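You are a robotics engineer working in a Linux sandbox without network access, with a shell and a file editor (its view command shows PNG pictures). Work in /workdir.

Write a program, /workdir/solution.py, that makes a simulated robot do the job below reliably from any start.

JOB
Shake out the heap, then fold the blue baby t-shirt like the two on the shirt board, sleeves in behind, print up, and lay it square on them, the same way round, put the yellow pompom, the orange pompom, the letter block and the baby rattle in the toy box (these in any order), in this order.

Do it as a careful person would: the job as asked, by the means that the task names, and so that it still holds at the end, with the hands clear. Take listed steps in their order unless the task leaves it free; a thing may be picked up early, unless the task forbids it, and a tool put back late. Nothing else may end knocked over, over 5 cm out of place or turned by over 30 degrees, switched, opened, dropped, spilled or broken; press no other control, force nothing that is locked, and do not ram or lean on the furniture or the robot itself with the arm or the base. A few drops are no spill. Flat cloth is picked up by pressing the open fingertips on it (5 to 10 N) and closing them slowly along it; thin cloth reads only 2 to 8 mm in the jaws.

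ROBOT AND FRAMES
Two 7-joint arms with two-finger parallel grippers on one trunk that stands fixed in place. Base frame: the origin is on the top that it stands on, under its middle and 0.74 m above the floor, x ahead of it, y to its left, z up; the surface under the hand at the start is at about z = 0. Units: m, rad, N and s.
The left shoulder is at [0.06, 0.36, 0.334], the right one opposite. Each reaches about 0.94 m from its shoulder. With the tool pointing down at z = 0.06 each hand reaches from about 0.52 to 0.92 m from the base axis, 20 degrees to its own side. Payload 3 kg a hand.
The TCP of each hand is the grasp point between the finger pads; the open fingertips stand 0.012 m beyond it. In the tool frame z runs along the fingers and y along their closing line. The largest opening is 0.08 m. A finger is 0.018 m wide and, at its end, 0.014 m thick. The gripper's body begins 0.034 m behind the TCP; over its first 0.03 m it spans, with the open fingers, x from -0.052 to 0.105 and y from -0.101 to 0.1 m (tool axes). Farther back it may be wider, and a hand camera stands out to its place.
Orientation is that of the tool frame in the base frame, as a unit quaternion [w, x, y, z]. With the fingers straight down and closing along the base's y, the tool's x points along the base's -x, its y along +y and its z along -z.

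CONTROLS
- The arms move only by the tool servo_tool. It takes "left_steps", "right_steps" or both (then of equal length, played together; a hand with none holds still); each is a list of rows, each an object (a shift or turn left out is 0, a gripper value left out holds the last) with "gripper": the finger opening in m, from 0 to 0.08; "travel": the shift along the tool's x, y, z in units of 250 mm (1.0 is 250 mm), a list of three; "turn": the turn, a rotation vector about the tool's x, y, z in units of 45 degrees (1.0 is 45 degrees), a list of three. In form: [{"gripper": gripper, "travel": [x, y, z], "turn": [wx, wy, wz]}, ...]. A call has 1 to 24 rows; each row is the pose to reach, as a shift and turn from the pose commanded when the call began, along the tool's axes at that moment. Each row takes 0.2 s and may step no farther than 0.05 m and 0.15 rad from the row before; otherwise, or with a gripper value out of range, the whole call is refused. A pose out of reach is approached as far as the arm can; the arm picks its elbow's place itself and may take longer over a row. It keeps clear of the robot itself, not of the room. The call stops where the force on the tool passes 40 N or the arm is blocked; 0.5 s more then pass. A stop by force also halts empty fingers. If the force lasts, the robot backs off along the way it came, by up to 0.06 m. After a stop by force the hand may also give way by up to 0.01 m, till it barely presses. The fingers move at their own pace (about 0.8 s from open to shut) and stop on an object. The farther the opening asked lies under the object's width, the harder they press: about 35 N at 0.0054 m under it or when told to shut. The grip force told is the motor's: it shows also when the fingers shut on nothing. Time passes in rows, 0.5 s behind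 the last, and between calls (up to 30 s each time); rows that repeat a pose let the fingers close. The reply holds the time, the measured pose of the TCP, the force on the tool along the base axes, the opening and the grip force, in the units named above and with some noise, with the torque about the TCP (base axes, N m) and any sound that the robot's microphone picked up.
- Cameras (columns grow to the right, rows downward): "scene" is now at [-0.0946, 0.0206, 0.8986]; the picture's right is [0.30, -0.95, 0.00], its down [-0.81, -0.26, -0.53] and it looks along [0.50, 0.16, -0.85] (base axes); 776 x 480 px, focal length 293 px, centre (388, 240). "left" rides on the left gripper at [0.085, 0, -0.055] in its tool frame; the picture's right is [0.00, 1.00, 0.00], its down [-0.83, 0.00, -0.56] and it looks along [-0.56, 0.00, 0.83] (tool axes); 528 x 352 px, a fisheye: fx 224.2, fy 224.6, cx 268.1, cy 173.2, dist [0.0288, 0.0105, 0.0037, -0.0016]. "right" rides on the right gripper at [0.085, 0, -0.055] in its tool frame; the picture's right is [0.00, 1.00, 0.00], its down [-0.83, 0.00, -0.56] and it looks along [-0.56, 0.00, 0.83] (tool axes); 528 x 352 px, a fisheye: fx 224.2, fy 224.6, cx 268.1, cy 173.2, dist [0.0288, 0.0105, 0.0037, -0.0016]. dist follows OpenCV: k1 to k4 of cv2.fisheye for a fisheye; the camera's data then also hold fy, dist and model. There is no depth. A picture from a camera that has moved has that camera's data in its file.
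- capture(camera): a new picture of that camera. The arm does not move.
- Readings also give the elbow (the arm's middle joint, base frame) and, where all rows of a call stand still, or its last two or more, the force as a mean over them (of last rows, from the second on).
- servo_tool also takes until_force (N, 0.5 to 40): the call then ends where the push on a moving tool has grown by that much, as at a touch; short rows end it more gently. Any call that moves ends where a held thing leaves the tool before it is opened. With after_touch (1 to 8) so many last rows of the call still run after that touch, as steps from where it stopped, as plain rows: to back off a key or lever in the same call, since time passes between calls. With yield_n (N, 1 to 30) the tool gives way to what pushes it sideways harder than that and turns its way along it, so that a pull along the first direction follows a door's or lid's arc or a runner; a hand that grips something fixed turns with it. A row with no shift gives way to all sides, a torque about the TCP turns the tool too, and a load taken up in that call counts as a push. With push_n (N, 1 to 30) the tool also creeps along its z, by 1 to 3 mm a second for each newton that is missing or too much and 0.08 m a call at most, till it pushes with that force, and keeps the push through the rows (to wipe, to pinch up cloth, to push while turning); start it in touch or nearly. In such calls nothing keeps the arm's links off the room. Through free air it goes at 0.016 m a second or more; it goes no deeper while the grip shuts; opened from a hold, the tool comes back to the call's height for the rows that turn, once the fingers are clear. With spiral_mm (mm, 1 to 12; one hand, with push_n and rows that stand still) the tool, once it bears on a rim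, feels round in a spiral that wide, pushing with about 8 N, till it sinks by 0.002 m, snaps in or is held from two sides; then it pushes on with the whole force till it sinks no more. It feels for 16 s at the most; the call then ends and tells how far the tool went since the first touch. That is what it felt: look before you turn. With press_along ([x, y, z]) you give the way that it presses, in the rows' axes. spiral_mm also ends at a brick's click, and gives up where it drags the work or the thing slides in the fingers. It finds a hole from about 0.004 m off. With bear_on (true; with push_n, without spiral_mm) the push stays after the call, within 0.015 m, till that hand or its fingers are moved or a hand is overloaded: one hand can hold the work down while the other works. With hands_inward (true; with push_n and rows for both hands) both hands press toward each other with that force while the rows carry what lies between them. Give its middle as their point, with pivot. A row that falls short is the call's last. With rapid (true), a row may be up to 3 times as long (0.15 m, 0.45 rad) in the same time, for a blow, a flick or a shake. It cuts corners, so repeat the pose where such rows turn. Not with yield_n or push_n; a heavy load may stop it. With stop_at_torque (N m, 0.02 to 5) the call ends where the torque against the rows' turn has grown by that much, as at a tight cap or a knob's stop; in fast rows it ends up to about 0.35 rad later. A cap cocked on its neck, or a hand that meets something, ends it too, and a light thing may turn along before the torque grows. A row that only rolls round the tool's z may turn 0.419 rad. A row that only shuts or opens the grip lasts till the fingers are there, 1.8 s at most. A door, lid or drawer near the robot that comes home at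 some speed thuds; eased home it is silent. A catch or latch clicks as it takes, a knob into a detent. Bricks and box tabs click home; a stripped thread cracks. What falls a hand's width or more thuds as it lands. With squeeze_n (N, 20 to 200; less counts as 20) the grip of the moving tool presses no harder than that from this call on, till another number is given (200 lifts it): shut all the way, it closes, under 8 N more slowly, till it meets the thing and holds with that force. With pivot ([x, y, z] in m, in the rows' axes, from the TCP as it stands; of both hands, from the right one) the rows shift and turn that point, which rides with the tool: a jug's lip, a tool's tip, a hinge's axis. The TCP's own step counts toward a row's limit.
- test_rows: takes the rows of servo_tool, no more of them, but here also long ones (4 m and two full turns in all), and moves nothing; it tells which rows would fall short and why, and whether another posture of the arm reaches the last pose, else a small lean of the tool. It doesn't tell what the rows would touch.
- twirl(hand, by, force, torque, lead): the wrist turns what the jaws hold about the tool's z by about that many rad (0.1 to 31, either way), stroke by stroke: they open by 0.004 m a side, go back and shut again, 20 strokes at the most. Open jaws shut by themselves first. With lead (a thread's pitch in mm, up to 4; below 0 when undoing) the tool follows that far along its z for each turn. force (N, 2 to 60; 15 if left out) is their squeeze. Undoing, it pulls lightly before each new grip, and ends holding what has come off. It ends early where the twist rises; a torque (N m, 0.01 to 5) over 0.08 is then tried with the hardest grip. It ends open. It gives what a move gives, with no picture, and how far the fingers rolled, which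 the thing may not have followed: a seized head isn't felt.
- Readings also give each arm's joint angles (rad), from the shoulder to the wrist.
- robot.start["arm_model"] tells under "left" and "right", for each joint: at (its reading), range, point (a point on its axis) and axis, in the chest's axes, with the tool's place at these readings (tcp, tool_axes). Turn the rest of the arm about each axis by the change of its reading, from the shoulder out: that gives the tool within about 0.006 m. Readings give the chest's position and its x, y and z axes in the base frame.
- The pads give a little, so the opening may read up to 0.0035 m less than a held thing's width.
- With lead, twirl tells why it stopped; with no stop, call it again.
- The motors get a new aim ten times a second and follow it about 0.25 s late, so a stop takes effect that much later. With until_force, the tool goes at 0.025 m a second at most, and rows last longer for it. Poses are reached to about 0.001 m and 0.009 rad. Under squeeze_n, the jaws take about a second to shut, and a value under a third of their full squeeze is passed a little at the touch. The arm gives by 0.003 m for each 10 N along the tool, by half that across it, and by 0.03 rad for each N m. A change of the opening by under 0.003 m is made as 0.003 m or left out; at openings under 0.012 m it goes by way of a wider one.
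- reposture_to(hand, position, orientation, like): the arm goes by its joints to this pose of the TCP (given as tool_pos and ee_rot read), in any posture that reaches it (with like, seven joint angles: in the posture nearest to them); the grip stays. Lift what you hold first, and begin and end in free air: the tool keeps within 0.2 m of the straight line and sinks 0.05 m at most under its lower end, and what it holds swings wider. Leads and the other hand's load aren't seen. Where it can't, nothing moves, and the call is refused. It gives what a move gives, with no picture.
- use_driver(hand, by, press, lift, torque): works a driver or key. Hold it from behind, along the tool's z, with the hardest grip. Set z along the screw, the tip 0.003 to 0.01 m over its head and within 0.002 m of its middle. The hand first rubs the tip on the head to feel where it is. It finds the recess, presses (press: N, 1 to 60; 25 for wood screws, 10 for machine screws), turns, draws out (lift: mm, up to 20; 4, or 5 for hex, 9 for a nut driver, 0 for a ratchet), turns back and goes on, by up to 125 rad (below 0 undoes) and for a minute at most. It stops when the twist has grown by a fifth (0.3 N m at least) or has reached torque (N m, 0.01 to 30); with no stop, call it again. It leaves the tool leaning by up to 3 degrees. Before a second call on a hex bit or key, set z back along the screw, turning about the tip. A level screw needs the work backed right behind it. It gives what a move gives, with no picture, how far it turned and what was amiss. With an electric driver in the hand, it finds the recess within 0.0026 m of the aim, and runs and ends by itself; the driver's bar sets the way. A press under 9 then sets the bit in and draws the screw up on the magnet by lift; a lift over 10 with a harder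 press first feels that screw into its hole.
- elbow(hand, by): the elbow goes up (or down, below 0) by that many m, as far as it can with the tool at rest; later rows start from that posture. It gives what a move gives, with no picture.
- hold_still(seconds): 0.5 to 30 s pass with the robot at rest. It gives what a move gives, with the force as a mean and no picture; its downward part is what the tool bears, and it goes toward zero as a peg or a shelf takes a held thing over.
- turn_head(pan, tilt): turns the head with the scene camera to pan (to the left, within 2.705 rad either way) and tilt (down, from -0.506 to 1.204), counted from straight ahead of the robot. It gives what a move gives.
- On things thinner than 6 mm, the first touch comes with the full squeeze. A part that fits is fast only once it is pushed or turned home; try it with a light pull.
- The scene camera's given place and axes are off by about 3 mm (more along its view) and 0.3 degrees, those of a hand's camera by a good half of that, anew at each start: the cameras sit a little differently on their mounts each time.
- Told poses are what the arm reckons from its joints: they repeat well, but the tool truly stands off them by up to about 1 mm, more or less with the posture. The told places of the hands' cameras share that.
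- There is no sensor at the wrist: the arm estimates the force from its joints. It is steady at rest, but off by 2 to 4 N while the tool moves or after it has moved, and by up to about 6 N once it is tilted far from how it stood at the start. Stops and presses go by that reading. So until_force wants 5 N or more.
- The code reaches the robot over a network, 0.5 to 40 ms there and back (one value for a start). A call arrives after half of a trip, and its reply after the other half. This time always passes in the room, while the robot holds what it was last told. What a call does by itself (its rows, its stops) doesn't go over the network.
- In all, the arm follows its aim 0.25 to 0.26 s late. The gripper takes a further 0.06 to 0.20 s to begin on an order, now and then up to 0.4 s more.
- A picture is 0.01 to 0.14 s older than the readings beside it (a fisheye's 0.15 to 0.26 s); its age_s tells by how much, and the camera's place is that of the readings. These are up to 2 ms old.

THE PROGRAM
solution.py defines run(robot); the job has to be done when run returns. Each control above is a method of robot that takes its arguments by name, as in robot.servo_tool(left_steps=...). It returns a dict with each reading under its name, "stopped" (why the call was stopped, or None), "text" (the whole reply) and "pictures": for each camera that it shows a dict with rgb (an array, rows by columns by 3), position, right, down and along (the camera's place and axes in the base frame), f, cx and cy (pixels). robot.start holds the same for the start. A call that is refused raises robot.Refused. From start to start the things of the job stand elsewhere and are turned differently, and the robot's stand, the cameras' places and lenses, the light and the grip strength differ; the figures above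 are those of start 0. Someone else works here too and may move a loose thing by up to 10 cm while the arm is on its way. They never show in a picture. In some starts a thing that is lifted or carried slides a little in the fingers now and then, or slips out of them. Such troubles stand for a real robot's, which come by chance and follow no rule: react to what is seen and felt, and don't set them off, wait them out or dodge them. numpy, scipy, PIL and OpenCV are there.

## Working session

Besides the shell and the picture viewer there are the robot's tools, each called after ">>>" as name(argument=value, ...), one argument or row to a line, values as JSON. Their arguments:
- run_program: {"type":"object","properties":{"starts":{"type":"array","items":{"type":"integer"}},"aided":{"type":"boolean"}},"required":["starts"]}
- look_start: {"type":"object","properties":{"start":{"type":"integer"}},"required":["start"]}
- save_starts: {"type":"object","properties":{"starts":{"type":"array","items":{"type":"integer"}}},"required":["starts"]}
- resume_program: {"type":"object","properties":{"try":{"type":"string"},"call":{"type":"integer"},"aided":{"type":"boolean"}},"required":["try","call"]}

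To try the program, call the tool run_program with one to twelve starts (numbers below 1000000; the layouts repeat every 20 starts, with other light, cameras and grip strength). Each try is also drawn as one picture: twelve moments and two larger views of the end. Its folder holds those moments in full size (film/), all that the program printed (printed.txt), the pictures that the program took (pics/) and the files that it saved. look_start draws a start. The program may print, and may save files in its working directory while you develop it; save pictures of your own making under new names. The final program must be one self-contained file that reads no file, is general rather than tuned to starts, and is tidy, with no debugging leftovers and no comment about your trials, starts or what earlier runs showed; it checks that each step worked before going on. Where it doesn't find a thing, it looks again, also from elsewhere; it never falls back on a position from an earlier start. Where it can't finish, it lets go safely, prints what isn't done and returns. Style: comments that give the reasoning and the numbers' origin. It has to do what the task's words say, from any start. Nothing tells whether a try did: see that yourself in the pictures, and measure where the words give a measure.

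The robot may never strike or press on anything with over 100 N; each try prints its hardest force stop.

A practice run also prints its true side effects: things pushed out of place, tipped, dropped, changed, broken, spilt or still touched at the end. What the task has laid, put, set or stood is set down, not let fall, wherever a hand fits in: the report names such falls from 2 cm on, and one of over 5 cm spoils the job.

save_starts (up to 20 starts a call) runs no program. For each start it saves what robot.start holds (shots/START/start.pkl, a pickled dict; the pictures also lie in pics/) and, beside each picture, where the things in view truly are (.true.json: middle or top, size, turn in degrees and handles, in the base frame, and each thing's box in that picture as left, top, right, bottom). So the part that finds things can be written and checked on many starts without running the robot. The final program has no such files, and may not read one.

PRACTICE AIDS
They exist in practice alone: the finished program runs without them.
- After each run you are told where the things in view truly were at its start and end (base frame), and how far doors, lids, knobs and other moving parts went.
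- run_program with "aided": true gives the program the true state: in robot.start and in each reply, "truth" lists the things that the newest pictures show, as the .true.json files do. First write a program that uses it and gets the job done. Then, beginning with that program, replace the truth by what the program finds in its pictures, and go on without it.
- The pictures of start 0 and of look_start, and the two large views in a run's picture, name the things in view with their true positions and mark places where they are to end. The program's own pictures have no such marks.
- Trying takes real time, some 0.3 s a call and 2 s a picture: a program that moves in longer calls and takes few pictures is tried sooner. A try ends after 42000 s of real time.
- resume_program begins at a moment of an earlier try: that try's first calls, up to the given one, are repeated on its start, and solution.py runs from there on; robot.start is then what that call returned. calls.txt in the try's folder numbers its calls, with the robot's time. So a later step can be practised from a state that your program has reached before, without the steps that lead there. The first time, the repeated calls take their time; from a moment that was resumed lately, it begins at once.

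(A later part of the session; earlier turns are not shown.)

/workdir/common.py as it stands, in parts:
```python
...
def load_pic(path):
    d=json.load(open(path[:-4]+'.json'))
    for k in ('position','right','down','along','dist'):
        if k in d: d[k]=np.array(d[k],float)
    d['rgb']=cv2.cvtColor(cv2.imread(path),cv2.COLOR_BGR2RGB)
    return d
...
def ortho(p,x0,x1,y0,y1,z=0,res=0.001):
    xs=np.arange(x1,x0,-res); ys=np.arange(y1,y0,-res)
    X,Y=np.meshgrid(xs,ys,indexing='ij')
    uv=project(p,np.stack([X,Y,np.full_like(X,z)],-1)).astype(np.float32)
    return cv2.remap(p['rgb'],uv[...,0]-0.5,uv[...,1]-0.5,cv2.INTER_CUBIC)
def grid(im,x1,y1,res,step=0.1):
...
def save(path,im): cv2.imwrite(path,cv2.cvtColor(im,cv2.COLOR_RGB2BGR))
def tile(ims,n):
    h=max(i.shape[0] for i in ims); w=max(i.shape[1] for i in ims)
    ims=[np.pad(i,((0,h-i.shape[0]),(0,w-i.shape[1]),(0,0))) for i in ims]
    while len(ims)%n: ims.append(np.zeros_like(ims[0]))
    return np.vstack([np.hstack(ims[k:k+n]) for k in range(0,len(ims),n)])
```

View /tmp/a.png

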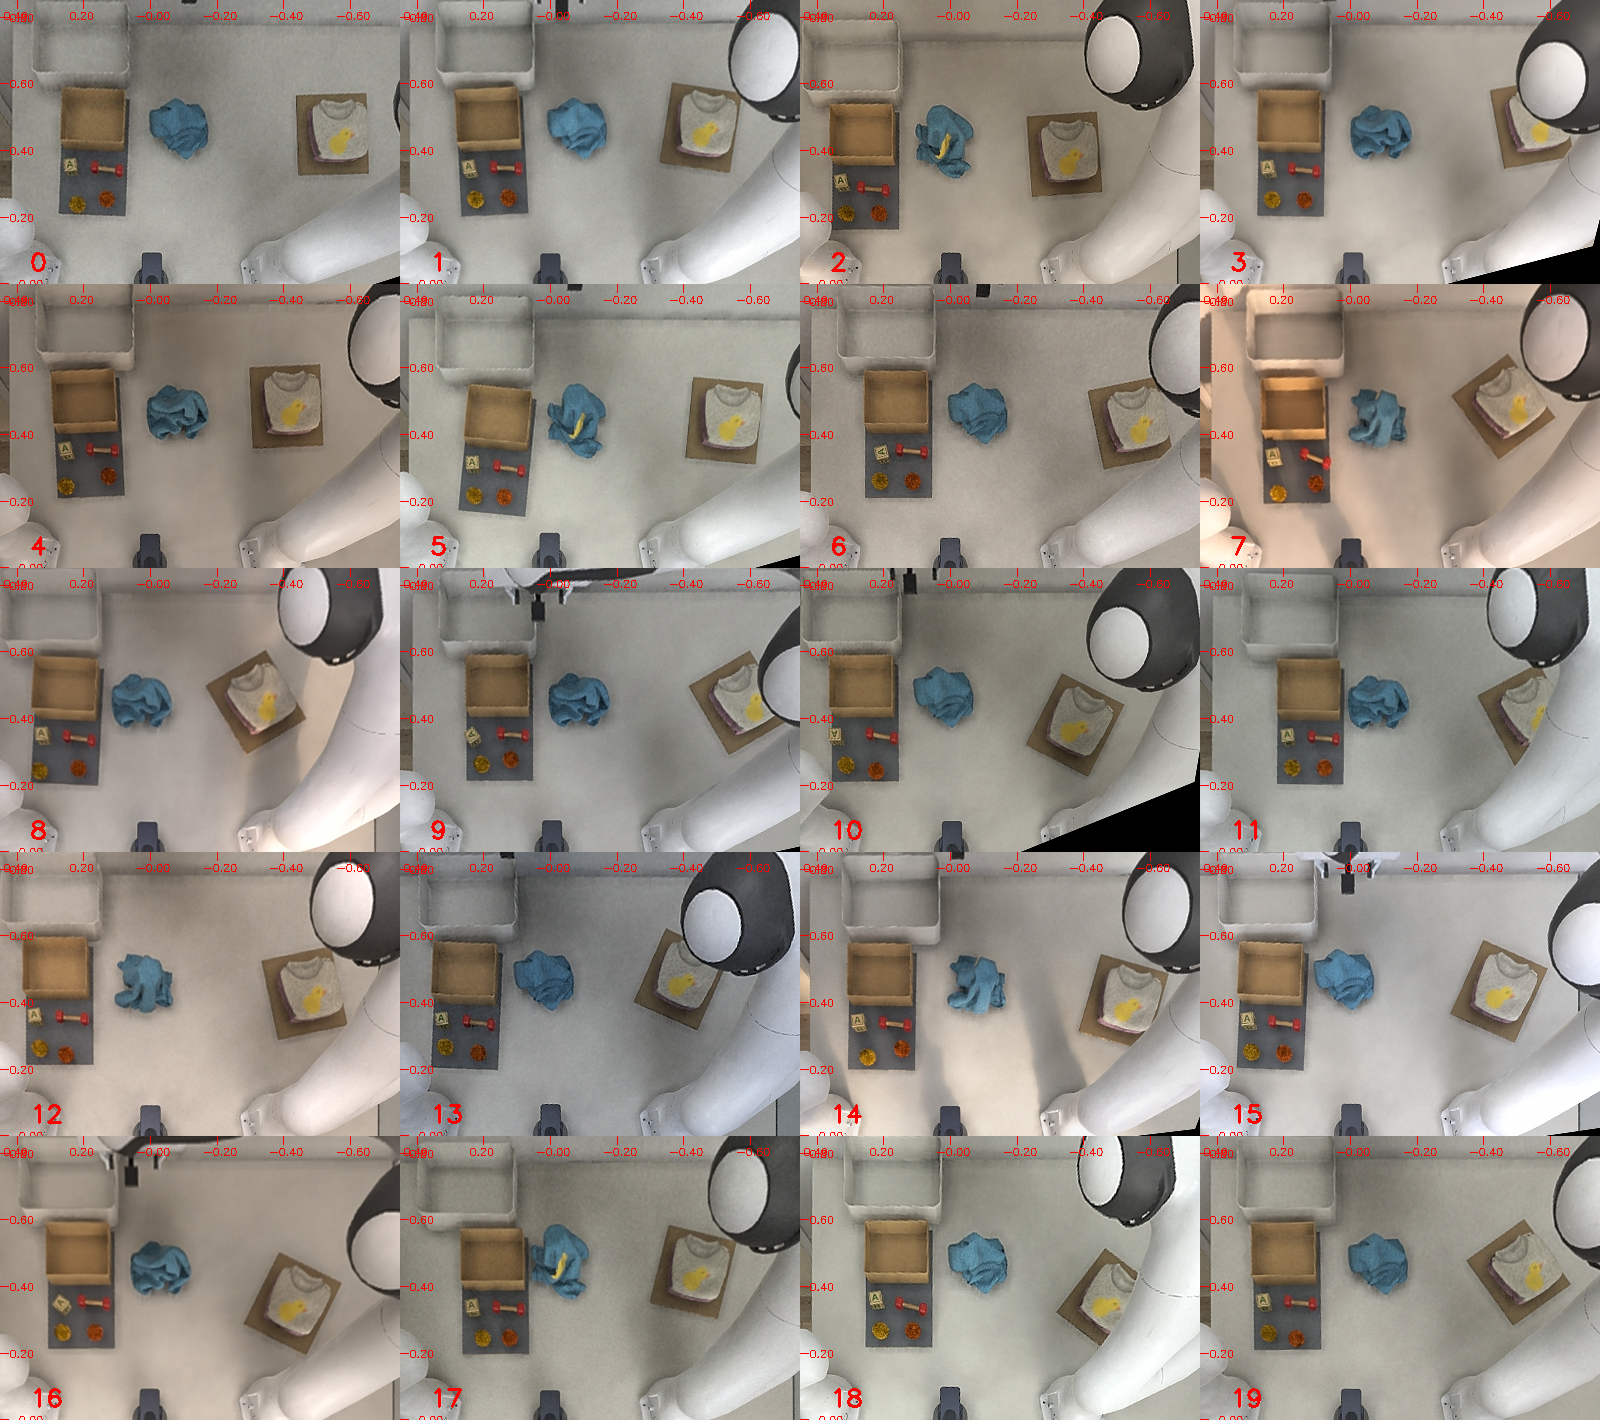

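```bash
mkdir -p /workdir/dev && cd /workdir && cat > dev/base.py <<'E'
import time, json
import numpy as np, cv2
from scipy.spatial.transform import Rotation as Rot
HANDS=('left','right')
DOWN=np.diag([-1.,1.,-1.])
def rz(a): return Rot.from_rotvec([0,0,a]).as_matrix()
def rot(v): return Rot.from_rotvec(v).as_matrix()
def down(yaw=0.): return rz(yaw)@DOWN
def frame(z,x):
    z=np.array(z,float); z/=np.linalg.norm(z); x=np.array(x,float); x=x-z*(x@z); x/=np.linalg.norm(x)
    return np.stack([x,np.cross(z,x),z],1)
class Rig:
    def __init__(s,robot):
        s.r=robot; s.last=robot.start; s.t0=time.time()
    def pose(s,h):
        q=s.last[h+'_ee_rot']
        return np.array(s.last[h+'_tool_pos'],float),Rot.from_quat([q[1],q[2],q[3],q[0]]).as_matrix()
    def call(s,name,**kw):
        r=getattr(s.r,name)(**kw)
        if 'left_tool_pos' in r: s.last=r
        return r
    def log(s,*a):
        l=s.last
        print(f"[{time.time()-s.t0:6.0f}s t={l['t']:.1f}]",*a,'|',' '.join(f"{h[0]}:{np.round(l[h+'_tool_pos'],3).tolist()} F{np.round(l[h+'_force'],1).tolist()} w{l[h+'_gripper_width']:.4f} g{l[h+'_grip_force']:.0f}" for h in HANDS),l['stopped'] or '',flush=True)
    def rows(s,h,poses):
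        p0,R0=s.pose(h); out=[]
        for p,R,g in poses:
            row={'travel':(R0.T@(np.array(p)-p0)/0.25).tolist(),'turn':(Rot.from_matrix(R0.T@R).as_rotvec()/(np.pi/4)).tolist()}
            if g is not None: row['gripper']=float(g)
            out.append(row)
        return out
    def play(s,paths,**kw):
        n=len(next(iter(paths.values())))
        for k in range(0,n,24):
            r=s.call('servo_tool',**{h+'_steps':s.rows(h,P[k:k+24]) for h,P in paths.items()},**kw)
            if r['stopped']: break
        return r
    def move(s,step=0.045,turn=0.135,hold=0,kw={},**goals):
        """goals: hand=(p,R,g) or list of these"""
        goals={h:(g if isinstance(g,list) else [g]) for h,g in goals.items()}
        cur={h:s.pose(h) for h in goals}; paths={h:[] for h in goals}
        for k in range(len(next(iter(goals.values())))):
            n=1; seg={}
            for h in goals:
                p,R,g=goals[h][k]; p0,R0=cur[h]
                p=p0 if p is None else np.array(p,float); R=R0 if R is None else R
                w=Rot.from_matrix(R@R0.T).as_rotvec()
                n=max(n,int(np.ceil(np.linalg.norm(p-p0)/step)),int(np.ceil(np.linalg.norm(w)/turn)))
                seg[h]=(p0,R0,p,w,g); cur[h]=(p,R)
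            for h,(p0,R0,p,w,g) in seg.items():
                paths[h]+=[(p0+(p-p0)*i/n,rot(w*i/n)@R0,g) for i in range(1,n+1)]
        for h in paths: paths[h]+=[paths[h][-1]]*hold
        return s.play(paths,**kw)
    def grip(s,n=1,kw={},**g):
        return s.call('servo_tool',**{h+'_steps':[{'gripper':v}]*n for h,v in g.items()},**kw)
    def look(s,cam='scene'):
        r=s.call('capture',camera=cam)
        for t in r.get('truth',[]) or []:
            if isinstance(t,dict) and 'shirt' in t['name']: print('   truth',json.dumps(t))
        return r['pictures'][cam]
E
cat > dev/e1.py <<'E'
def run(robot):
    g=Rig(robot)
    print(robot.start.keys()); print(robot.start.get('truth'))
    r=g.move(right=((0.40,-0.54,0.22),down(0),0.08)); g.log('over pile'); print(r['text']); print(r['pictures'].keys())
    g.look('right'); g.log('pic')
    g.move(right=((0.46,-0.075,0.2),down(0),0.08)); g.log('over heap')
    g.look('right')
    g.move(right=((0.46,-0.075,0.03),down(0),0.08)); g.log('down')
    r=g.move(right=((0.46,-0.075,0.005),down(0),0.08),kw=dict(until_force=6)); g.log('touch'); print(r['text'])
    r=g.grip(right=0); g.log('shut'); print(r['text'])
    g.look('right')
    g.move(right=((0.46,-0.12,0.45),down(0),None)); g.log('lifted')
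    g.look('scene'); g.look('right')
    g.call('hold_still',seconds=2); g.log('still')
    g.look('scene')
E
cat dev/base.py dev/e1.py > solution.py
```

```text
(no output)
```

>>> run_program(
  starts=[0],
  aided=true,
)

```text
start 0: the program ran to its end; ended at 17 s after 13 calls; force stops 0; side effects: baby tee is still touched; picture: runs/002_start0/film.png
truly, at the start (base frame, m): blue baby t-shirt middle [0.462, -0.074, 0.03], its own corners (two of the hem, then the upper outer ends) [[0.477, -0.103, 0.001], [0.414, -0.128, 0.002], [0.385, -0.109, 0.001], [0.524, -0.022, 0.001]], the middle of its top edge [0.426, -0.087, 0.034], 22% lying open; pompom middle [0.229, 0.216, 0.028], turned 178.0 degrees; toy box top [0.472, 0.168, 0.01], turned -92.0 degrees; pompom middle [0.245, 0.13, 0.028], turned -92.0 degrees; letter block middle [0.339, 0.235, 0.024], turned -84.0 degrees; baby rattle middle [0.335, 0.131, 0.021], turned -98.0 degrees; light switch rocker middle [0.786, 0.4, 0.453], turned to 7.0 degrees (shut -7.0, open 7.0); toy box middle [0.472, 0.168, 0.031], turned -92.0 degrees; toy board middle [0.382, 0.171, 0.003], turned -92.0 degrees; sewing tub middle [0.678, 0.201, 0.035], turned -90.0 degrees
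truly, at the end (base frame, m): blue baby t-shirt middle [0.458, -0.117, 0.418], its own corners (two of the hem, then the upper outer ends) [[0.465, -0.115, 0.377], [0.399, -0.134, 0.38], [0.381, -0.15, 0.392], [0.464, -0.073, 0.308]], the middle of its top edge [0.42, -0.133, 0.455], 12% lying open; pompom middle [0.229, 0.216, 0.028], turned 178.0 degrees; toy box top [0.472, 0.168, 0.01], turned -92.0 degrees; pompom middle [0.245, 0.13, 0.028], turned -92.0 degrees; letter block middle [0.339, 0.235, 0.024], turned -84.0 degrees; baby rattle middle [0.335, 0.131, 0.021], turned -98.0 degrees; light switch rocker middle [0.786, 0.4, 0.453], turned to 7.0 degrees (shut -7.0, open 7.0); toy box middle [0.472, 0.168, 0.031], turned -92.0 degrees; toy board middle [0.382, 0.171, 0.003], turned -92.0 degrees; sewing tub middle [0.678, 0.201, 0.035], turned -90.0 degrees
truly, parts that move: light switch rocker turns from -7 (shut) to 7 (open) degrees: 7 at the start, 7 to 7 on the way, 7 at the end
e: [0.9, 0.2, 0.4]
left_mean force: [0.87, 0.26, 0.43]
left_ft_torque: [0.06, 0.12, -0.04]
left_gripper_width: 0.0802
left_grip_force: 0.0
left_joint angles: [-0.145, -0.389, 0.012, 2.524, 0.005, 1.005, -0.136]
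left_elbow: [0.0169, 0.353, 0.6581]
right_tool_pos: [0.4608, -0.0748, 0.0272]
right_ee_rot: [-0.001, -0.002, 1.0, 0.0]
right_force: [-0.2, 0.9, 7.1]
right_mean force: [-0.28, 0.42, 4.82]
right_ft_torque: [-0.02, 0.01, -0.01]
right_gripper_width: 0.0167
right_grip_force: 35.6
right_joint angles: [0.56, 0.468, 0.045, 2.386, -0.072, 0.29, 0.667]
right_elbow: [0.2409, -0.2422, 0.5789]
right joints allow a turn about the tool's z of: [2.269, -5.061]
chest position: [-0.0001, 0.0001, 0.3338]
chest axes: [[1.0, 0.0, 0.0001], [0.0, 1.0, 0.0], [-0.0001, 0.0, 1.0]]
head pan, tilt: [0.305, 1.018]
   truth {"name": "blue baby t-shirt", "centre": [0.463, -0.075, 0.017], "corners": [[0.368, -0.103, 0.006], [0.504, -0.156, 0.006], [0.539, -0.022, 0.007], [0.4, -0.049, 0.019]], "top_z": 0.063, "own_corners": [[0.482, -0.09, 0.001], [0.413, -0.113, 0.002], [0.378, -0.104, 0.003], [0.53, -0.015, 0.004]], "lies_open": 0.2, "neck": [0.422, -0.088, 0.037]}
[   248s t=14.7] lifted | l:[0.47, 0.414, 0.315] F[0.8, -0.1, 1.7] w0.0802 g0 r:[0.458, -0.119, 0.447] F[0.4, -0.4, -0.2] w0.0163 g34 
   truth {"name": "blue baby t-shirt", "centre": [0.458, -0.117, 0.418], "corners": [[0.396, -0.098, 0.432], [0.376, -0.157, 0.4], [0.525, -0.16, 0.356], [0.496, -0.084, 0.44]], "top_z": 0.483, "own_corners": [[0.465, -0.115, 0.377], [0.399, -0.134, 0.381], [0.381, -0.15, 0.393], [0.464, -0.072, 0.309]], "lies_open": 0.12, "neck": [0.42, -0.133, 0.455]}
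   truth {"name": "blue baby t-shirt", "centre": [0.458, -0.117, 0.418], "corners": [[0.396, -0.098, 0.432], [0.376, -0.157, 0.4], [0.525, -0.159, 0.356], [0.496, -0.084, 0.44]], "top_z": 0.483, "own_corners": [[0.465, -0.115, 0.377], [0.399, -0.134, 0.381], [0.381, -0.15, 0.392], [0.463, -0.073, 0.308]], "lies_open": 0.12, "neck": [0.42, -0.133, 0.455]}
[   346s t=17.3] still | l:[0.47, 0.414, 0.315] F[0.6, 0.1, 1.8] w0.0802 g0 r:[0.458, -0.119, 0.447] F[0.4, -0.4, -0.3] w0.0163 g35 
   truth {"name": "blue baby t-shirt", "centre": [0.458, -0.117, 0.418], "corners": [[0.396, -0.098, 0.432], [0.377, -0.157, 0.399], [0.525, -0.159, 0.356], [0.496, -0.084, 0.44]], "top_z": 0.483, "own_corners": [[0.465, -0.115, 0.377], [0.399, -0.134, 0.38], [0.381, -0.15, 0.392], [0.464, -0.073, 0.308]], "lies_open": 0.12, "neck": [0.42, -0.133, 0.455]}
```

```bash
cd /workdir; ls -R runs | head -60; cat runs/002_start0/calls.txt; grep -E '^\[' runs/002_start0/printed.txt | cut -c1-220; head -c 1500 runs/002_start0/printed.txt
```

```text
runs:
002_start0

runs/002_start0:
calls.txt
film
film.png
pics
printed.txt
solution.py

runs/002_start0/film:
00_0s.png
01_0s.png
02_7s.png
03_7s.png
04_15s.png
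05_15s.png
06_15s.png
07_15s.png
08_17s.png
09_17s.png
10_17s.png
11_17s.png

runs/002_start0/pics:
000_left.json
000_left.png
000_right.json
000_right.png
000_scene.json
000_scene.png
002_right.json
002_right.png
005_right.json
005_right.png
009_right.json
009_right.png
012_scene.json
012_scene.png
013_right.json
013_right.png
015_scene.json
015_scene.png
1 3.1 s servo_tool
2 3.1 s capture
3 6.6 s servo_tool
4 6.6 s capture
5 7.9 s servo_tool
6 9.2 s servo_tool
7 11.5 s servo_tool
8 11.5 s capture
9 14.7 s servo_tool
10 14.7 s capture
11 14.8 s capture
12 17.3 s hold_still
13 17.3 s capture
[{'name': 'blue baby t-shirt', 'centre': [0.462, -0.074, 0.03], 'corners': [[0.435, -0.007, 0.016], [0.416, -0.163, 0.01], [0.518, -0.149, 0.002], [0.502, 0.002, 0.028]], 'top_z': 0.097, 'own_corners': [[0.477, -0.103, 0
[     8s t=3.1] over pile | l:[0.47, 0.414, 0.315] F[1.0, -0.1, 0.3] w0.0802 g0 r:[0.4, -0.54, 0.22] F[0.4, 0.2, 0.9] w0.0802 g0 
[     9s t=3.1] pic | l:[0.47, 0.414, 0.315] F[1.0, -0.1, 0.3] w0.0802 g0 r:[0.4, -0.54, 0.22] F[0.4, 0.2, 0.9] w0.0802 g0 
[    17s t=6.6] over heap | l:[0.47, 0.414, 0.315] F[0.9, 0.3, 0.5] w0.0802 g0 r:[0.46, -0.075, 0.199] F[0.3, 0.0, 0.3] w0.0802 g0 
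[    34s t=7.9] down | l:[0.47, 0.414, 0.316] F[0.0, 0.3, 0.7] w0.0802 g0 r:[0.461, -0.075, 0.031] F[-0.9, 0.0, 3.5] w0.0802 g0 
[    67s t=9.2] touch | l:[0.47, 0.415, 0.315] F[0.8, 0.4, 0.5] w0.0802 g0 r:[0.461, -0.075, 0.026] F[0.0, -0.5, 3.0] w0.0802 g0 stopped in row 1 (right hand): the force on the tool changed by as much as was asked; the c
[   135s t=11.5] shut | l:[0.47, 0.414, 0.316] F[0.9, 0.2, 0.4] w0.0802 g0 r:[0.461, -0.075, 0.027] F[-0.2, 0.9, 7.1] w0.0167 g36 
[   248s t=14.7] lifted | l:[0.47, 0.414, 0.315] F[0.8, -0.1, 1.7] w0.0802 g0 r:[0.458, -0.119, 0.447] F[0.4, -0.4, -0.2] w0.0163 g34 
[   346s t=17.3] still | l:[0.47, 0.414, 0.315] F[0.6, 0.1, 1.8] w0.0802 g0 r:[0.458, -0.119, 0.447] F[0.4, -0.4, -0.3] w0.0163 g35 
dict_keys(['stopped', 'text', 't', 'left_tool_pos', 'left_ee_rot', 'left_force', 'left_ft_torque', 'left_gripper_width', 'left_grip_force', 'left_joint angles', 'left_elbow', 'right_tool_pos', 'right_ee_rot', 'right_force', 'right_ft_torque', 'right_gripper_width', 'right_grip_force', 'right_joint angles', 'right_elbow', 'chest position', 'chest axes', 'head pan, tilt', 'truth', 'pictures', 'arm_model'])
[{'name': 'blue baby t-shirt', 'centre': [0.462, -0.074, 0.03], 'corners': [[0.435, -0.007, 0.016], [0.416, -0.163, 0.01], [0.518, -0.149, 0.002], [0.502, 0.002, 0.028]], 'top_z': 0.097, 'own_corners': [[0.477, -0.103, 0.001], [0.414, -0.128, 0.002], [0.385, -0.109, 0.001], [0.524, -0.022, 0.001]], 'lies_open': 0.22, 'neck': [0.426, -0.087, 0.034]}, {'name': 'pompom', 'centre': [0.229, 0.216, 0.028], 'size': [0.045, 0.045, 0.043], 'yaw': 178.0, 'tilt': 0, 'foot_top_z': [0.006, 0.049]}, {'name': 'toy box', 'top': [0.472, 0.168, 0.01], 'size': [0.174, 0.144], 'yaw': -92.0}, {'name': 'pompom', 'centre': [0.245, 0.13, 0.028], 'size': [0.045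, 0.045, 0.043], 'yaw': -92.0, 'tilt': 0, 'foot_top_z': [0.006, 0.049]}, {'name': 'letter block', 'centre': [0.339, 0.235, 0.024], 'size': [0.036, 0.036, 0.036], 'yaw': -84.0, 'tilt': 0, 'foot_top_z': [0.006, 0.042]}, {'name': 'baby rattle', 'centre': [0.335, 0.131, 0.021], 'size': [0.094, 0.03, 0.03], 'yaw': -98.0, 'tilt': 0, 'foot_top_z': [0.006, 0.036]}, {'name': 'light switch rocker', 'centre': [0.786, 0.4, 0.453], 'handles': [[0.786, 0.4, 
```

View /workdir/runs/002_start0/film.png

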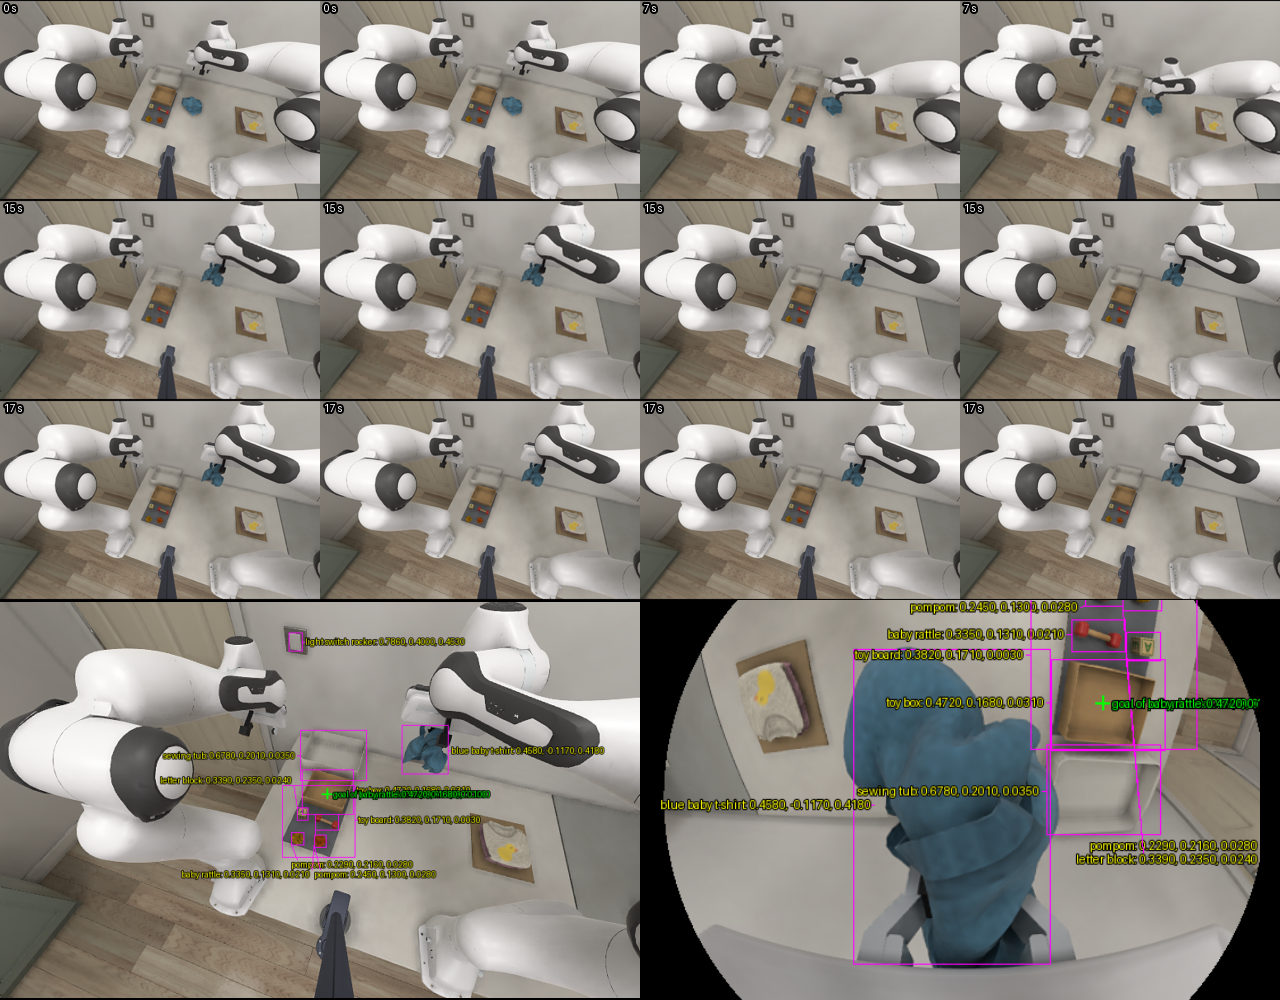

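```bash
cd /workdir; python3 -c "
from common import *
R='runs/002_start0/pics/'
ims=[load_pic(R+n+'.png')['rgb'] for n in ['002_right','005_right','009_right']]
p=load_pic(R+'002_right.png')
ims.append(grid(ortho(p,0.3,0.62,-0.72,-0.38,0.025,0.0007),0.62,-0.38,0.0007,0.05))
save('/tmp/a.png',cv2.resize(tile(ims,2),None,fx=1.4,fy=1.4,interpolation=cv2.INTER_CUBIC))
"; sed -n 3,32p runs/002_start0/printed.txt | cut -c1-250; grep -n stopped runs/002_start0/printed.txt | cut -c1-600
```

```text
[     8s t=3.1] over pile | l:[0.47, 0.414, 0.315] F[1.0, -0.1, 0.3] w0.0802 g0 r:[0.4, -0.54, 0.22] F[0.4, 0.2, 0.9] w0.0802 g0 
t: 3.1
left_tool_pos: [0.4697, 0.4143, 0.3154]
left_ee_rot: [0.001, 0.0, 1.0, 0.0]
left_force: [1.0, -0.1, 0.3]
left_ft_torque: [0.05, 0.11, -0.03]
left_gripper_width: 0.0802
left_grip_force: 0.0
left_joint angles: [-0.145, -0.389, 0.012, 2.524, 0.005, 1.005, -0.136]
left_elbow: [0.0169, 0.353, 0.6581]
right_tool_pos: [0.3995, -0.5402, 0.2199]
right_ee_rot: [0.001, 0.0, 1.0, 0.001]
right_force: [0.4, 0.2, 0.9]
right_ft_torque: [0.05, 0.1, -0.06]
right_gripper_width: 0.0802
right_grip_force: 0.1
right_joint angles: [0.024, -0.363, -0.543, 2.726, -0.271, 0.747, -0.29]
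right_elbow: [0.0152, -0.4041, 0.6549]
right joints allow a turn about the tool's z of: [2.618, -3.84]
chest position: [-0.0001, 0.0001, 0.3338]
chest axes: [[1.0, -0.0001, 0.0], [0.0001, 1.0, 0.0], [0.0, 0.0, 1.0]]
head pan, tilt: [0.305, 1.018]
dict_keys([])
   truth {"name": "blue baby t-shirt", "centre": [0.462, -0.074, 0.03], "corners": [[0.435, -0.007, 0.016], [0.416, -0.163, 0.01], [0.518, -0.149, 0.002], [0.502, 0.002, 0.028]], "top_z": 0.097, "own_corners": [[0.477, -0.103, 0.001], [0.414, -0.128,
   truth {"name": "folded baby t-shirt", "centre": [0.449, -0.544, 0.036], "size": [0.163, 0.178, 0.02], "yaw": -87.0, "tilt": 0, "foot_top_z": [0.026, 0.046]}
   truth {"name": "folded baby t-shirt", "centre": [0.456, -0.542, 0.016], "size": [0.163, 0.178, 0.02], "yaw": -89.0, "tilt": 0, "foot_top_z": [0.004, 0.028]}
   truth {"name": "shirt board", "centre": [0.453, -0.541, 0.003], "size": [0.21, 0.24, 0.006], "yaw": -88.0, "tilt": 0, "foot_top_z": [0.0, 0.006]}
[     9s t=3.1] pic | l:[0.47, 0.414, 0.315] F[1.0, -0.1, 0.3] w0.0802 g0 r:[0.4, -0.54, 0.22] F[0.4, 0.2, 0.9] w0.0802 g0 
[    17s t=6.6] over heap | l:[0.47, 0.414, 0.315] F[0.9, 0.3, 0.5] w0.0802 g0 r:[0.46, -0.075, 0.199] F[0.3, 0.0, 0.3] w0.0802 g0 
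   truth {"name": "blue baby t-shirt", "centre": [0.462, -0.074, 0.03], "corners": [[0.435, -0.007, 0.016], [0.416, -0.163, 0.01], [0.518, -0.149, 0.002], [0.502, 0.002, 0.028]], "top_z": 0.097, "own_corners": [[0.477, -0.103, 0.001], [0.414, -0.128,
1:dict_keys(['stopped', 'text', 't', 'left_tool_pos', 'left_ee_rot', 'left_force', 'left_ft_torque', 'left_gripper_width', 'left_grip_force', 'left_joint angles', 'left_elbow', 'right_tool_pos', 'right_ee_rot', 'right_force', 'right_ft_torque', 'right_gripper_width', 'right_grip_force', 'right_joint angles', 'right_elbow', 'chest position', 'chest axes', 'head pan, tilt', 'truth', 'pictures', 'arm_model'])
34:[    67s t=9.2] touch | l:[0.47, 0.415, 0.315] F[0.8, 0.4, 0.5] w0.0802 g0 r:[0.461, -0.075, 0.026] F[0.0, -0.5, 3.0] w0.0802 g0 stopped in row 1 (right hand): the force on the tool changed by as much as was asked; the commanded pose now lies on the row's line, as far along as the tool got
56:stopped in row 1 (right hand): the force on the tool changed by as much as was asked; the commanded pose now lies on the row's line, as far along as the tool got
```

View /tmp/a.png

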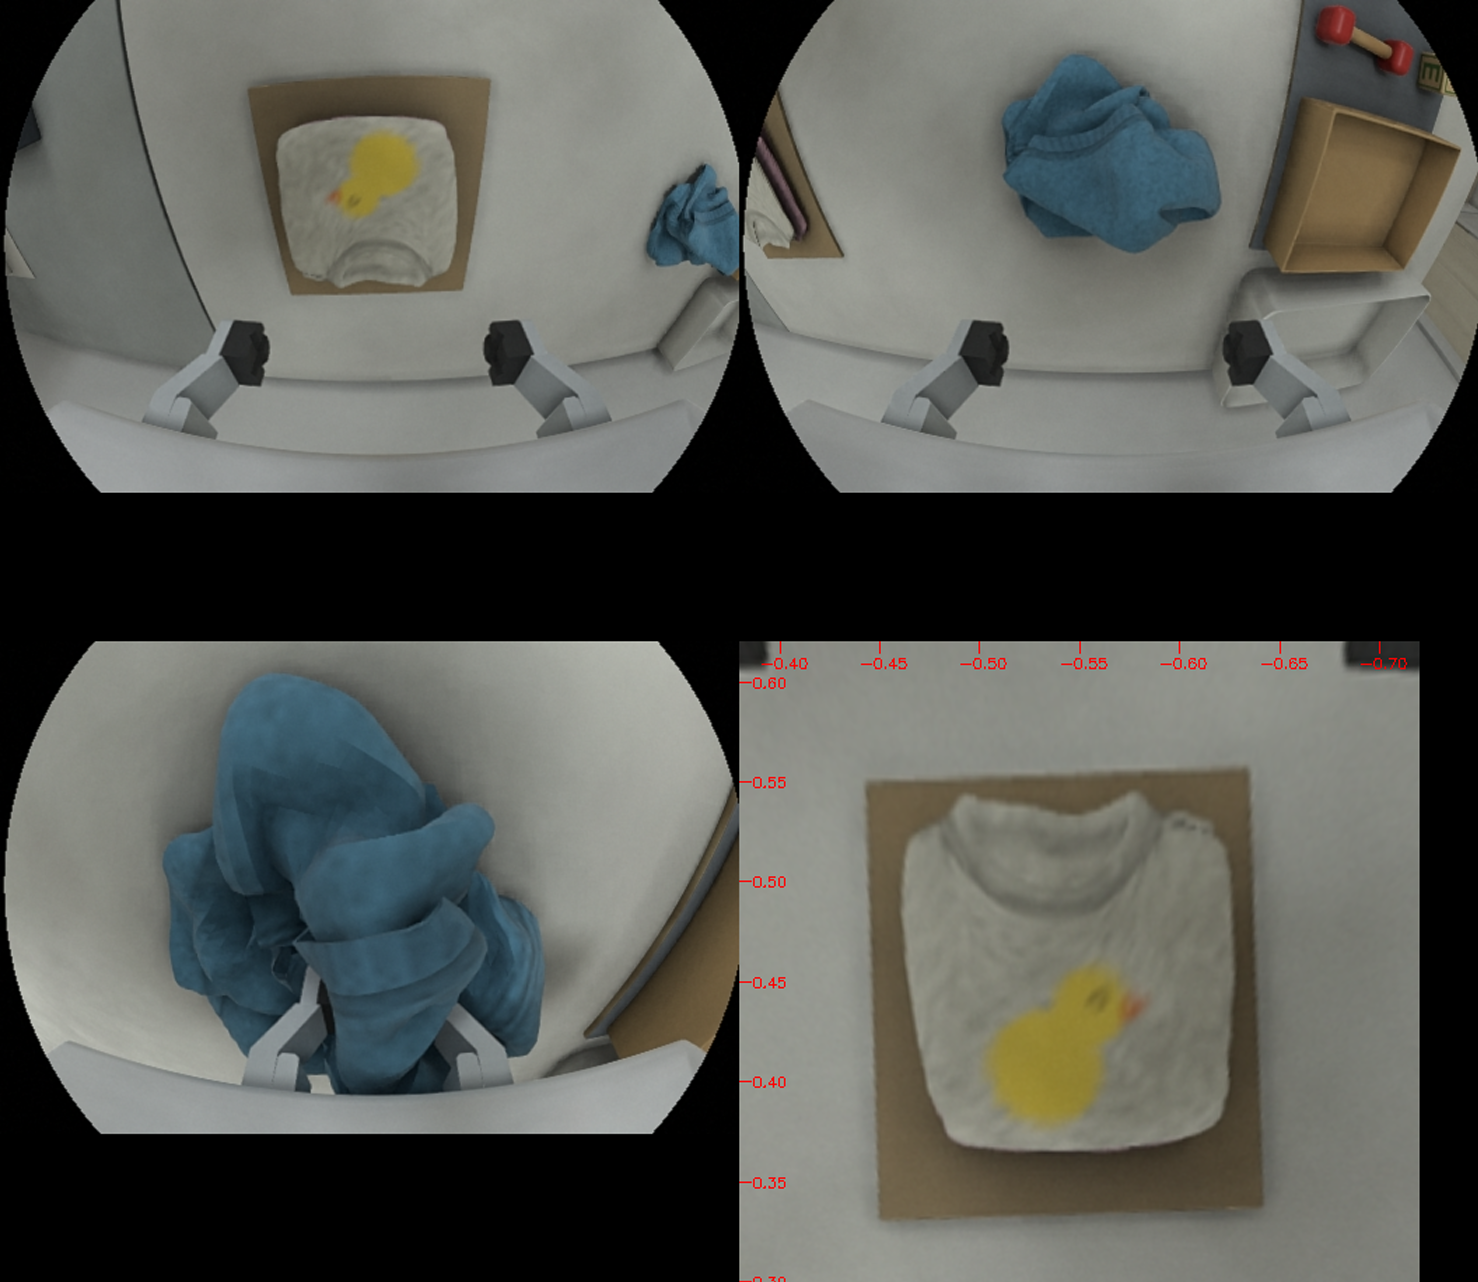

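>>> run_program(
  starts=[2,3,5,7,8,9,10,11,12,14,17,18],
  aided=true,
)

```text
start 2: the program ran to its end; ended at 8 s after 7 calls; force stops 0; side effects: none; picture: runs/003_start2/film.png
truly, at the start (base frame, m): blue baby t-shirt middle [0.416, 0.024, 0.034], its own corners (two of the hem, then the upper outer ends) [[0.455, -0.024, 0.002], [0.44, 0.005, 0.002], [0.467, 0.103, 0.006], [0.326, -0.014, 0.001]], the middle of its top edge [0.373, 0.103, 0.007], 23% lying open; pompom middle [0.204, 0.305, 0.028], turned -90.0 degrees; toy box top [0.429, 0.255, 0.01], turned -90.0 degrees; pompom middle [0.204, 0.21, 0.028], turned -90.0 degrees; letter block middle [0.294, 0.317, 0.024], turned -82.0 degrees; baby rattle middle [0.278, 0.227, 0.021], turned 83.0 degrees; sewing tub middle [0.629, 0.28, 0.035], turned -90.0 degrees; toy board middle [0.339, 0.255, 0.003], turned -90.0 degrees; toy box middle [0.429, 0.255, 0.031], turned -90.0 degrees; light switch rocker middle [0.735, 0.5, 0.453], turned to 7.0 degrees (shut -7.0, open 7.0)
truly, at the end (base frame, m): blue baby t-shirt middle [0.416, 0.024, 0.034], its own corners (two of the hem, then the upper outer ends) [[0.455, -0.024, 0.002], [0.44, 0.005, 0.002], [0.467, 0.103, 0.006], [0.326, -0.014, 0.001]], the middle of its top edge [0.373, 0.103, 0.007], 23% lying open; pompom middle [0.204, 0.305, 0.028], turned -90.0 degrees; toy box top [0.429, 0.255, 0.01], turned -90.0 degrees; pompom middle [0.204, 0.21, 0.028], turned -90.0 degrees; letter block middle [0.294, 0.317, 0.024], turned -82.0 degrees; baby rattle middle [0.278, 0.227, 0.021], turned 83.0 degrees; folded baby t-shirt middle [0.387, -0.342, 0.036], turned -85.0 degrees; folded baby t-shirt middle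 [0.394, -0.339, 0.016], turned -87.0 degrees; shirt board middle [0.391, -0.34, 0.003], turned -86.0 degrees; light switch rocker middle [0.735, 0.5, 0.453], turned to 7.0 degrees (shut -7.0, open 7.0); toy box middle [0.429, 0.255, 0.031], turned -90.0 degrees
truly, parts that move: light switch rocker turns from -7 (shut) to 7 (open) degrees: 7 at the start, 7 to 7 on the way, 7 at the end
uth {"name": "blue baby t-shirt", "centre": [0.416, 0.024, 0.034], "corners": [[0.319, -0.03, 0.012], [0.468, -0.06, 0.011], [0.473, 0.098, 0.019], [0.373, 0.103, 0.007]], "top_z": 0.115, "own_corners": [[0.455, -0.024, 0.002], [0.44, 0.005, 0.002], [0.467, 0.103, 0.006], [0.326, -0.014, 0.001]], "lies_open": 0.23, "neck": [0.373, 0.103, 0.007]}
   truth {"name": "blue baby t-shirt", "centre": [0.416, 0.024, 0.034], "corners": [[0.319, -0.03, 0.012], [0.468, -0.06, 0.011], [0.473, 0.098, 0.019], [0.373, 0.103, 0.007]], "top_z": 0.115, "own_corners": [[0.455, -0.024, 0.002], [0.44, 0.005, 0.002], [0.467, 0.103, 0.006], [0.326, -0.014, 0.001]], "lies_open": 0.23, "neck": [0.373, 0.103, 0.007]}
[    16s t=7.9] over pile | l:[0.351, 0.55, 0.35] F[0.1, -1.3, -1.1] w0.0799 g0 r:[0.418, -0.501, 0.277] F[3.8, -0.4, 0.5] w0.0799 g0 
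   truth {"name": "blue baby t-shirt", "centre": [0.416, 0.024, 0.034], "corners": [[0.319, -0.03, 0.012], [0.468, -0.06, 0.011], [0.473, 0.098, 0.019], [0.373, 0.103, 0.007]], "top_z": 0.115, "own_corners": [[0.455, -0.024, 0.002], [0.44, 0.005, 0.002], [0.467, 0.103, 0.006], [0.326, -0.014, 0.001]], "lies_open": 0.23, "neck": [0.373, 0.103, 0.007]}
   truth {"name": "folded baby t-shirt", "centre": [0.387, -0.342, 0.036], "size": [0.163, 0.178, 0.02], "yaw": -85.0, "tilt": 0, "foot_top_z": [0.026, 0.046]}
   truth {"name": "folded baby t-shirt", "centre": [0.394, -0.339, 0.016], "size": [0.163, 0.178, 0.02], "yaw": -87.0, "tilt": 0, "foot_top_z": [0.004, 0.028]}
   truth {"name": "shirt board", "centre": [0.391, -0.34, 0.003], "size": [0.21, 0.24, 0.006], "yaw": -86.0, "tilt": 0, "foot_top_z": [0.0, 0.006]}
   truth {"name": "blue baby t-shirt", "centre": [0.416, 0.024, 0.034], "corners": [[0.319, -0.03, 0.012], [0.468, -0.06, 0.011], [0.473, 0.098, 0.019], [0.373, 0.103, 0.007]], "top_z": 0.115, "own_corners": [[0.455, -0.024, 0.002], [0.44, 0.005, 0.002], [0.467, 0.103, 0.006], [0.326, -0.014, 0.001]], "lies_open": 0.23, "neck": [0.373, 0.103, 0.007]}
   truth {"name": "folded baby t-shirt", "centre": [0.387, -0.342, 0.036], "size": [0.163, 0.178, 0.02], "yaw": -85.0, "tilt": 0, "foot_top_z": [0.026, 0.046]}
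   truth {"name": "folded baby t-shirt", "centre": [0.394, -0.339, 0.016], "size": [0.163, 0.178, 0.02], "yaw": -87.0, "tilt": 0, "foot_top_z": [0.004, 0.028]}
   truth {"name": "shirt board", "centre": [0.391, -0.34, 0.003], "size": [0.21, 0.24, 0.006], "yaw": -86.0, "tilt": 0, "foot_top_z": [0.0, 0.006]}
END 1798491198.427197

start 3: the program ran to its end; ended at 7 s after 7 calls; force stops 0; side effects: none; picture: runs/003_start3/film.png
truly, at the start (base frame, m): blue baby t-shirt middle [0.446, -0.085, 0.03], its own corners (two of the hem, then the upper outer ends) [[0.431, -0.057, 0.001], [0.494, -0.032, 0.002], [0.523, -0.051, 0.001], [0.384, -0.138, 0.002]], the middle of its top edge [0.482, -0.073, 0.034], 22% lying open; pompom middle [0.243, 0.236, 0.028], turned -91.0 degrees; toy box top [0.467, 0.184, 0.01], turned -91.0 degrees; pompom middle [0.242, 0.141, 0.028], turned -91.0 degrees; letter block middle [0.333, 0.248, 0.024], turned -83.0 degrees; baby rattle middle [0.332, 0.144, 0.021], turned -97.0 degrees; toy box middle [0.467, 0.184, 0.031], turned -91.0 degrees; sewing tub middle [0.677, 0.201, 0.035], turned -90.0 degrees; toy board middle [0.377, 0.185, 0.003], turned -91.0 degrees; light switch rocker middle [0.785, 0.4, 0.453], turned to 7.0 degrees (shut -7.0, open 7.0)
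truly, at the end (base frame, m): blue baby t-shirt middle [0.446, -0.085, 0.03], its own corners (two of the hem, then the upper outer ends) [[0.431, -0.057, 0.001], [0.494, -0.032, 0.002], [0.523, -0.051, 0.001], [0.384, -0.138, 0.002]], the middle of its top edge [0.482, -0.073, 0.034], 22% lying open; pompom middle [0.243, 0.236, 0.028], turned -91.0 degrees; toy box top [0.467, 0.184, 0.01], turned -91.0 degrees; pompom middle [0.242, 0.141, 0.028], turned -91.0 degrees; letter block middle [0.333, 0.248, 0.024], turned -83.0 degrees; baby rattle middle [0.332, 0.144, 0.021], turned -97.0 degrees; folded baby t-shirt middle [0.483, -0.539, 0.036], turned -79.0 degrees; folded baby t-shirt middle [0.489, -0.532, 0.016], turned -80.0 degrees; shirt board middle [0.486, -0.536, 0.003], turned -79.0 degrees
truly, parts that move: light switch rocker turns from -7 (shut) to 7 (open) degrees: 7 at the start, 7 to 7 on the way, 7 at the end
e baby t-shirt", "centre": [0.446, -0.085, 0.03], "corners": [[0.39, -0.011, 0.002], [0.407, -0.161, 0.028], [0.473, -0.153, 0.016], [0.492, 0.003, 0.01]], "top_z": 0.097, "own_corners": [[0.431, -0.057, 0.001], [0.494, -0.032, 0.002], [0.523, -0.051, 0.001], [0.384, -0.138, 0.002]], "lies_open": 0.22, "neck": [0.482, -0.073, 0.034]}
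   truth {"name": "blue baby t-shirt", "centre": [0.446, -0.085, 0.03], "corners": [[0.39, -0.011, 0.002], [0.407, -0.161, 0.028], [0.473, -0.153, 0.016], [0.492, 0.003, 0.01]], "top_z": 0.097, "own_corners": [[0.431, -0.057, 0.001], [0.494, -0.032, 0.002], [0.523, -0.051, 0.001], [0.384, -0.138, 0.002]], "lies_open": 0.22, "neck": [0.482, -0.073, 0.034]}
[    17s t=7.3] over pile | l:[0.35, 0.55, 0.35] F[0.8, 0.6, -0.8] w0.0800 g0 r:[0.42, -0.5, 0.275] F[0.0, 0.8, 1.0] w0.0800 g0 
   truth {"name": "blue baby t-shirt", "centre": [0.446, -0.085, 0.03], "corners": [[0.39, -0.011, 0.002], [0.407, -0.161, 0.028], [0.473, -0.153, 0.016], [0.492, 0.003, 0.01]], "top_z": 0.097, "own_corners": [[0.431, -0.057, 0.001], [0.494, -0.032, 0.002], [0.523, -0.051, 0.001], [0.384, -0.138, 0.002]], "lies_open": 0.22, "neck": [0.482, -0.073, 0.034]}
   truth {"name": "folded baby t-shirt", "centre": [0.483, -0.539, 0.036], "size": [0.163, 0.178, 0.02], "yaw": -79.0, "tilt": 0, "foot_top_z": [0.026, 0.046]}
   truth {"name": "folded baby t-shirt", "centre": [0.489, -0.532, 0.016], "size": [0.163, 0.178, 0.02], "yaw": -80.0, "tilt": 0, "foot_top_z": [0.004, 0.028]}
   truth {"name": "shirt board", "centre": [0.486, -0.536, 0.003], "size": [0.21, 0.24, 0.006], "yaw": -79.0, "tilt": 0, "foot_top_z": [0.0, 0.006]}
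   truth {"name": "blue baby t-shirt", "centre": [0.446, -0.085, 0.03], "corners": [[0.39, -0.011, 0.002], [0.407, -0.161, 0.028], [0.473, -0.153, 0.016], [0.492, 0.003, 0.01]], "top_z": 0.097, "own_corners": [[0.431, -0.057, 0.001], [0.494, -0.032, 0.002], [0.523, -0.051, 0.001], [0.384, -0.138, 0.002]], "lies_open": 0.22, "neck": [0.482, -0.073, 0.034]}
   truth {"name": "folded baby t-shirt", "centre": [0.483, -0.539, 0.036], "size": [0.163, 0.178, 0.02], "yaw": -79.0, "tilt": 0, "foot_top_z": [0.026, 0.046]}
   truth {"name": "folded baby t-shirt", "centre": [0.489, -0.532, 0.016], "size": [0.163, 0.178, 0.02], "yaw": -80.0, "tilt": 0, "foot_top_z": [0.004, 0.028]}
   truth {"name": "shirt board", "centre": [0.486, -0.536, 0.003], "size": [0.21, 0.24, 0.006], "yaw": -79.0, "tilt": 0, "foot_top_z": [0.0, 0.006]}
END 1798491178.2333946

start 5: the program ran to its end; ended at 7 s after 7 calls; force stops 0; side effects: none; picture: runs/003_start5/film.png
truly, at the start (base frame, m): blue baby t-shirt middle [0.416, -0.076, 0.034], its own corners (two of the hem, then the upper outer ends) [[0.455, -0.124, 0.002], [0.44, -0.095, 0.002], [0.467, 0.002, 0.006], [0.326, -0.114, 0.001]], the middle of its top edge [0.373, 0.003, 0.007], 23% lying open; pompom middle [0.197, 0.217, 0.028], turned -95.0 degrees; toy box top [0.416, 0.146, 0.01], turned -95.0 degrees; pompom middle [0.194, 0.131, 0.028], turned -85.0 degrees; letter block middle [0.288, 0.22, 0.024], turned -87.0 degrees; baby rattle middle [0.278, 0.117, 0.021], turned -101.0 degrees; light switch rocker middle [0.736, 0.4, 0.453], turned to 7.0 degrees (shut -7.0, open 7.0); toy box middle [0.416, 0.146, 0.031], turned -95.0 degrees; sewing tub middle [0.629, 0.18, 0.035], turned -90.0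 degrees; toy board middle [0.327, 0.154, 0.003], turned -95.0 degrees
truly, at the end (base frame, m): blue baby t-shirt middle [0.416, -0.076, 0.034], its own corners (two of the hem, then the upper outer ends) [[0.455, -0.124, 0.002], [0.44, -0.095, 0.002], [0.467, 0.002, 0.006], [0.326, -0.114, 0.001]], the middle of its top edge [0.373, 0.003, 0.007], 23% lying open; pompom middle [0.197, 0.217, 0.028], turned -95.0 degrees; toy box top [0.416, 0.146, 0.01], turned -95.0 degrees; pompom middle [0.194, 0.131, 0.028], turned -85.0 degrees; letter block middle [0.288, 0.22, 0.024], turned -87.0 degrees; baby rattle middle [0.278, 0.117, 0.021], turned -101.0 degrees; folded baby t-shirt middle [0.427, -0.523, 0.036], turned -94.0 degrees; folded baby t-shirt middle [0.432, -0.527, 0.016], turned -96.0 degrees; shirt board middle [0.431, -0.521, 0.003], turned -95.0 degrees; light switch rocker middle [0.736, 0.4, 0.453], turned to 7.0 degrees (shut -7.0, open 7.0)
truly, parts that move: light switch rocker turns from -7 (shut) to 7 (open) degrees: 7 at the start, 7 to 7 on the way, 7 at the end
ue baby t-shirt", "centre": [0.416, -0.076, 0.034], "corners": [[0.319, -0.13, 0.012], [0.468, -0.161, 0.011], [0.473, -0.002, 0.019], [0.373, 0.003, 0.007]], "top_z": 0.115, "own_corners": [[0.455, -0.124, 0.002], [0.44, -0.095, 0.002], [0.467, 0.002, 0.006], [0.326, -0.114, 0.001]], "lies_open": 0.23, "neck": [0.373, 0.003, 0.007]}
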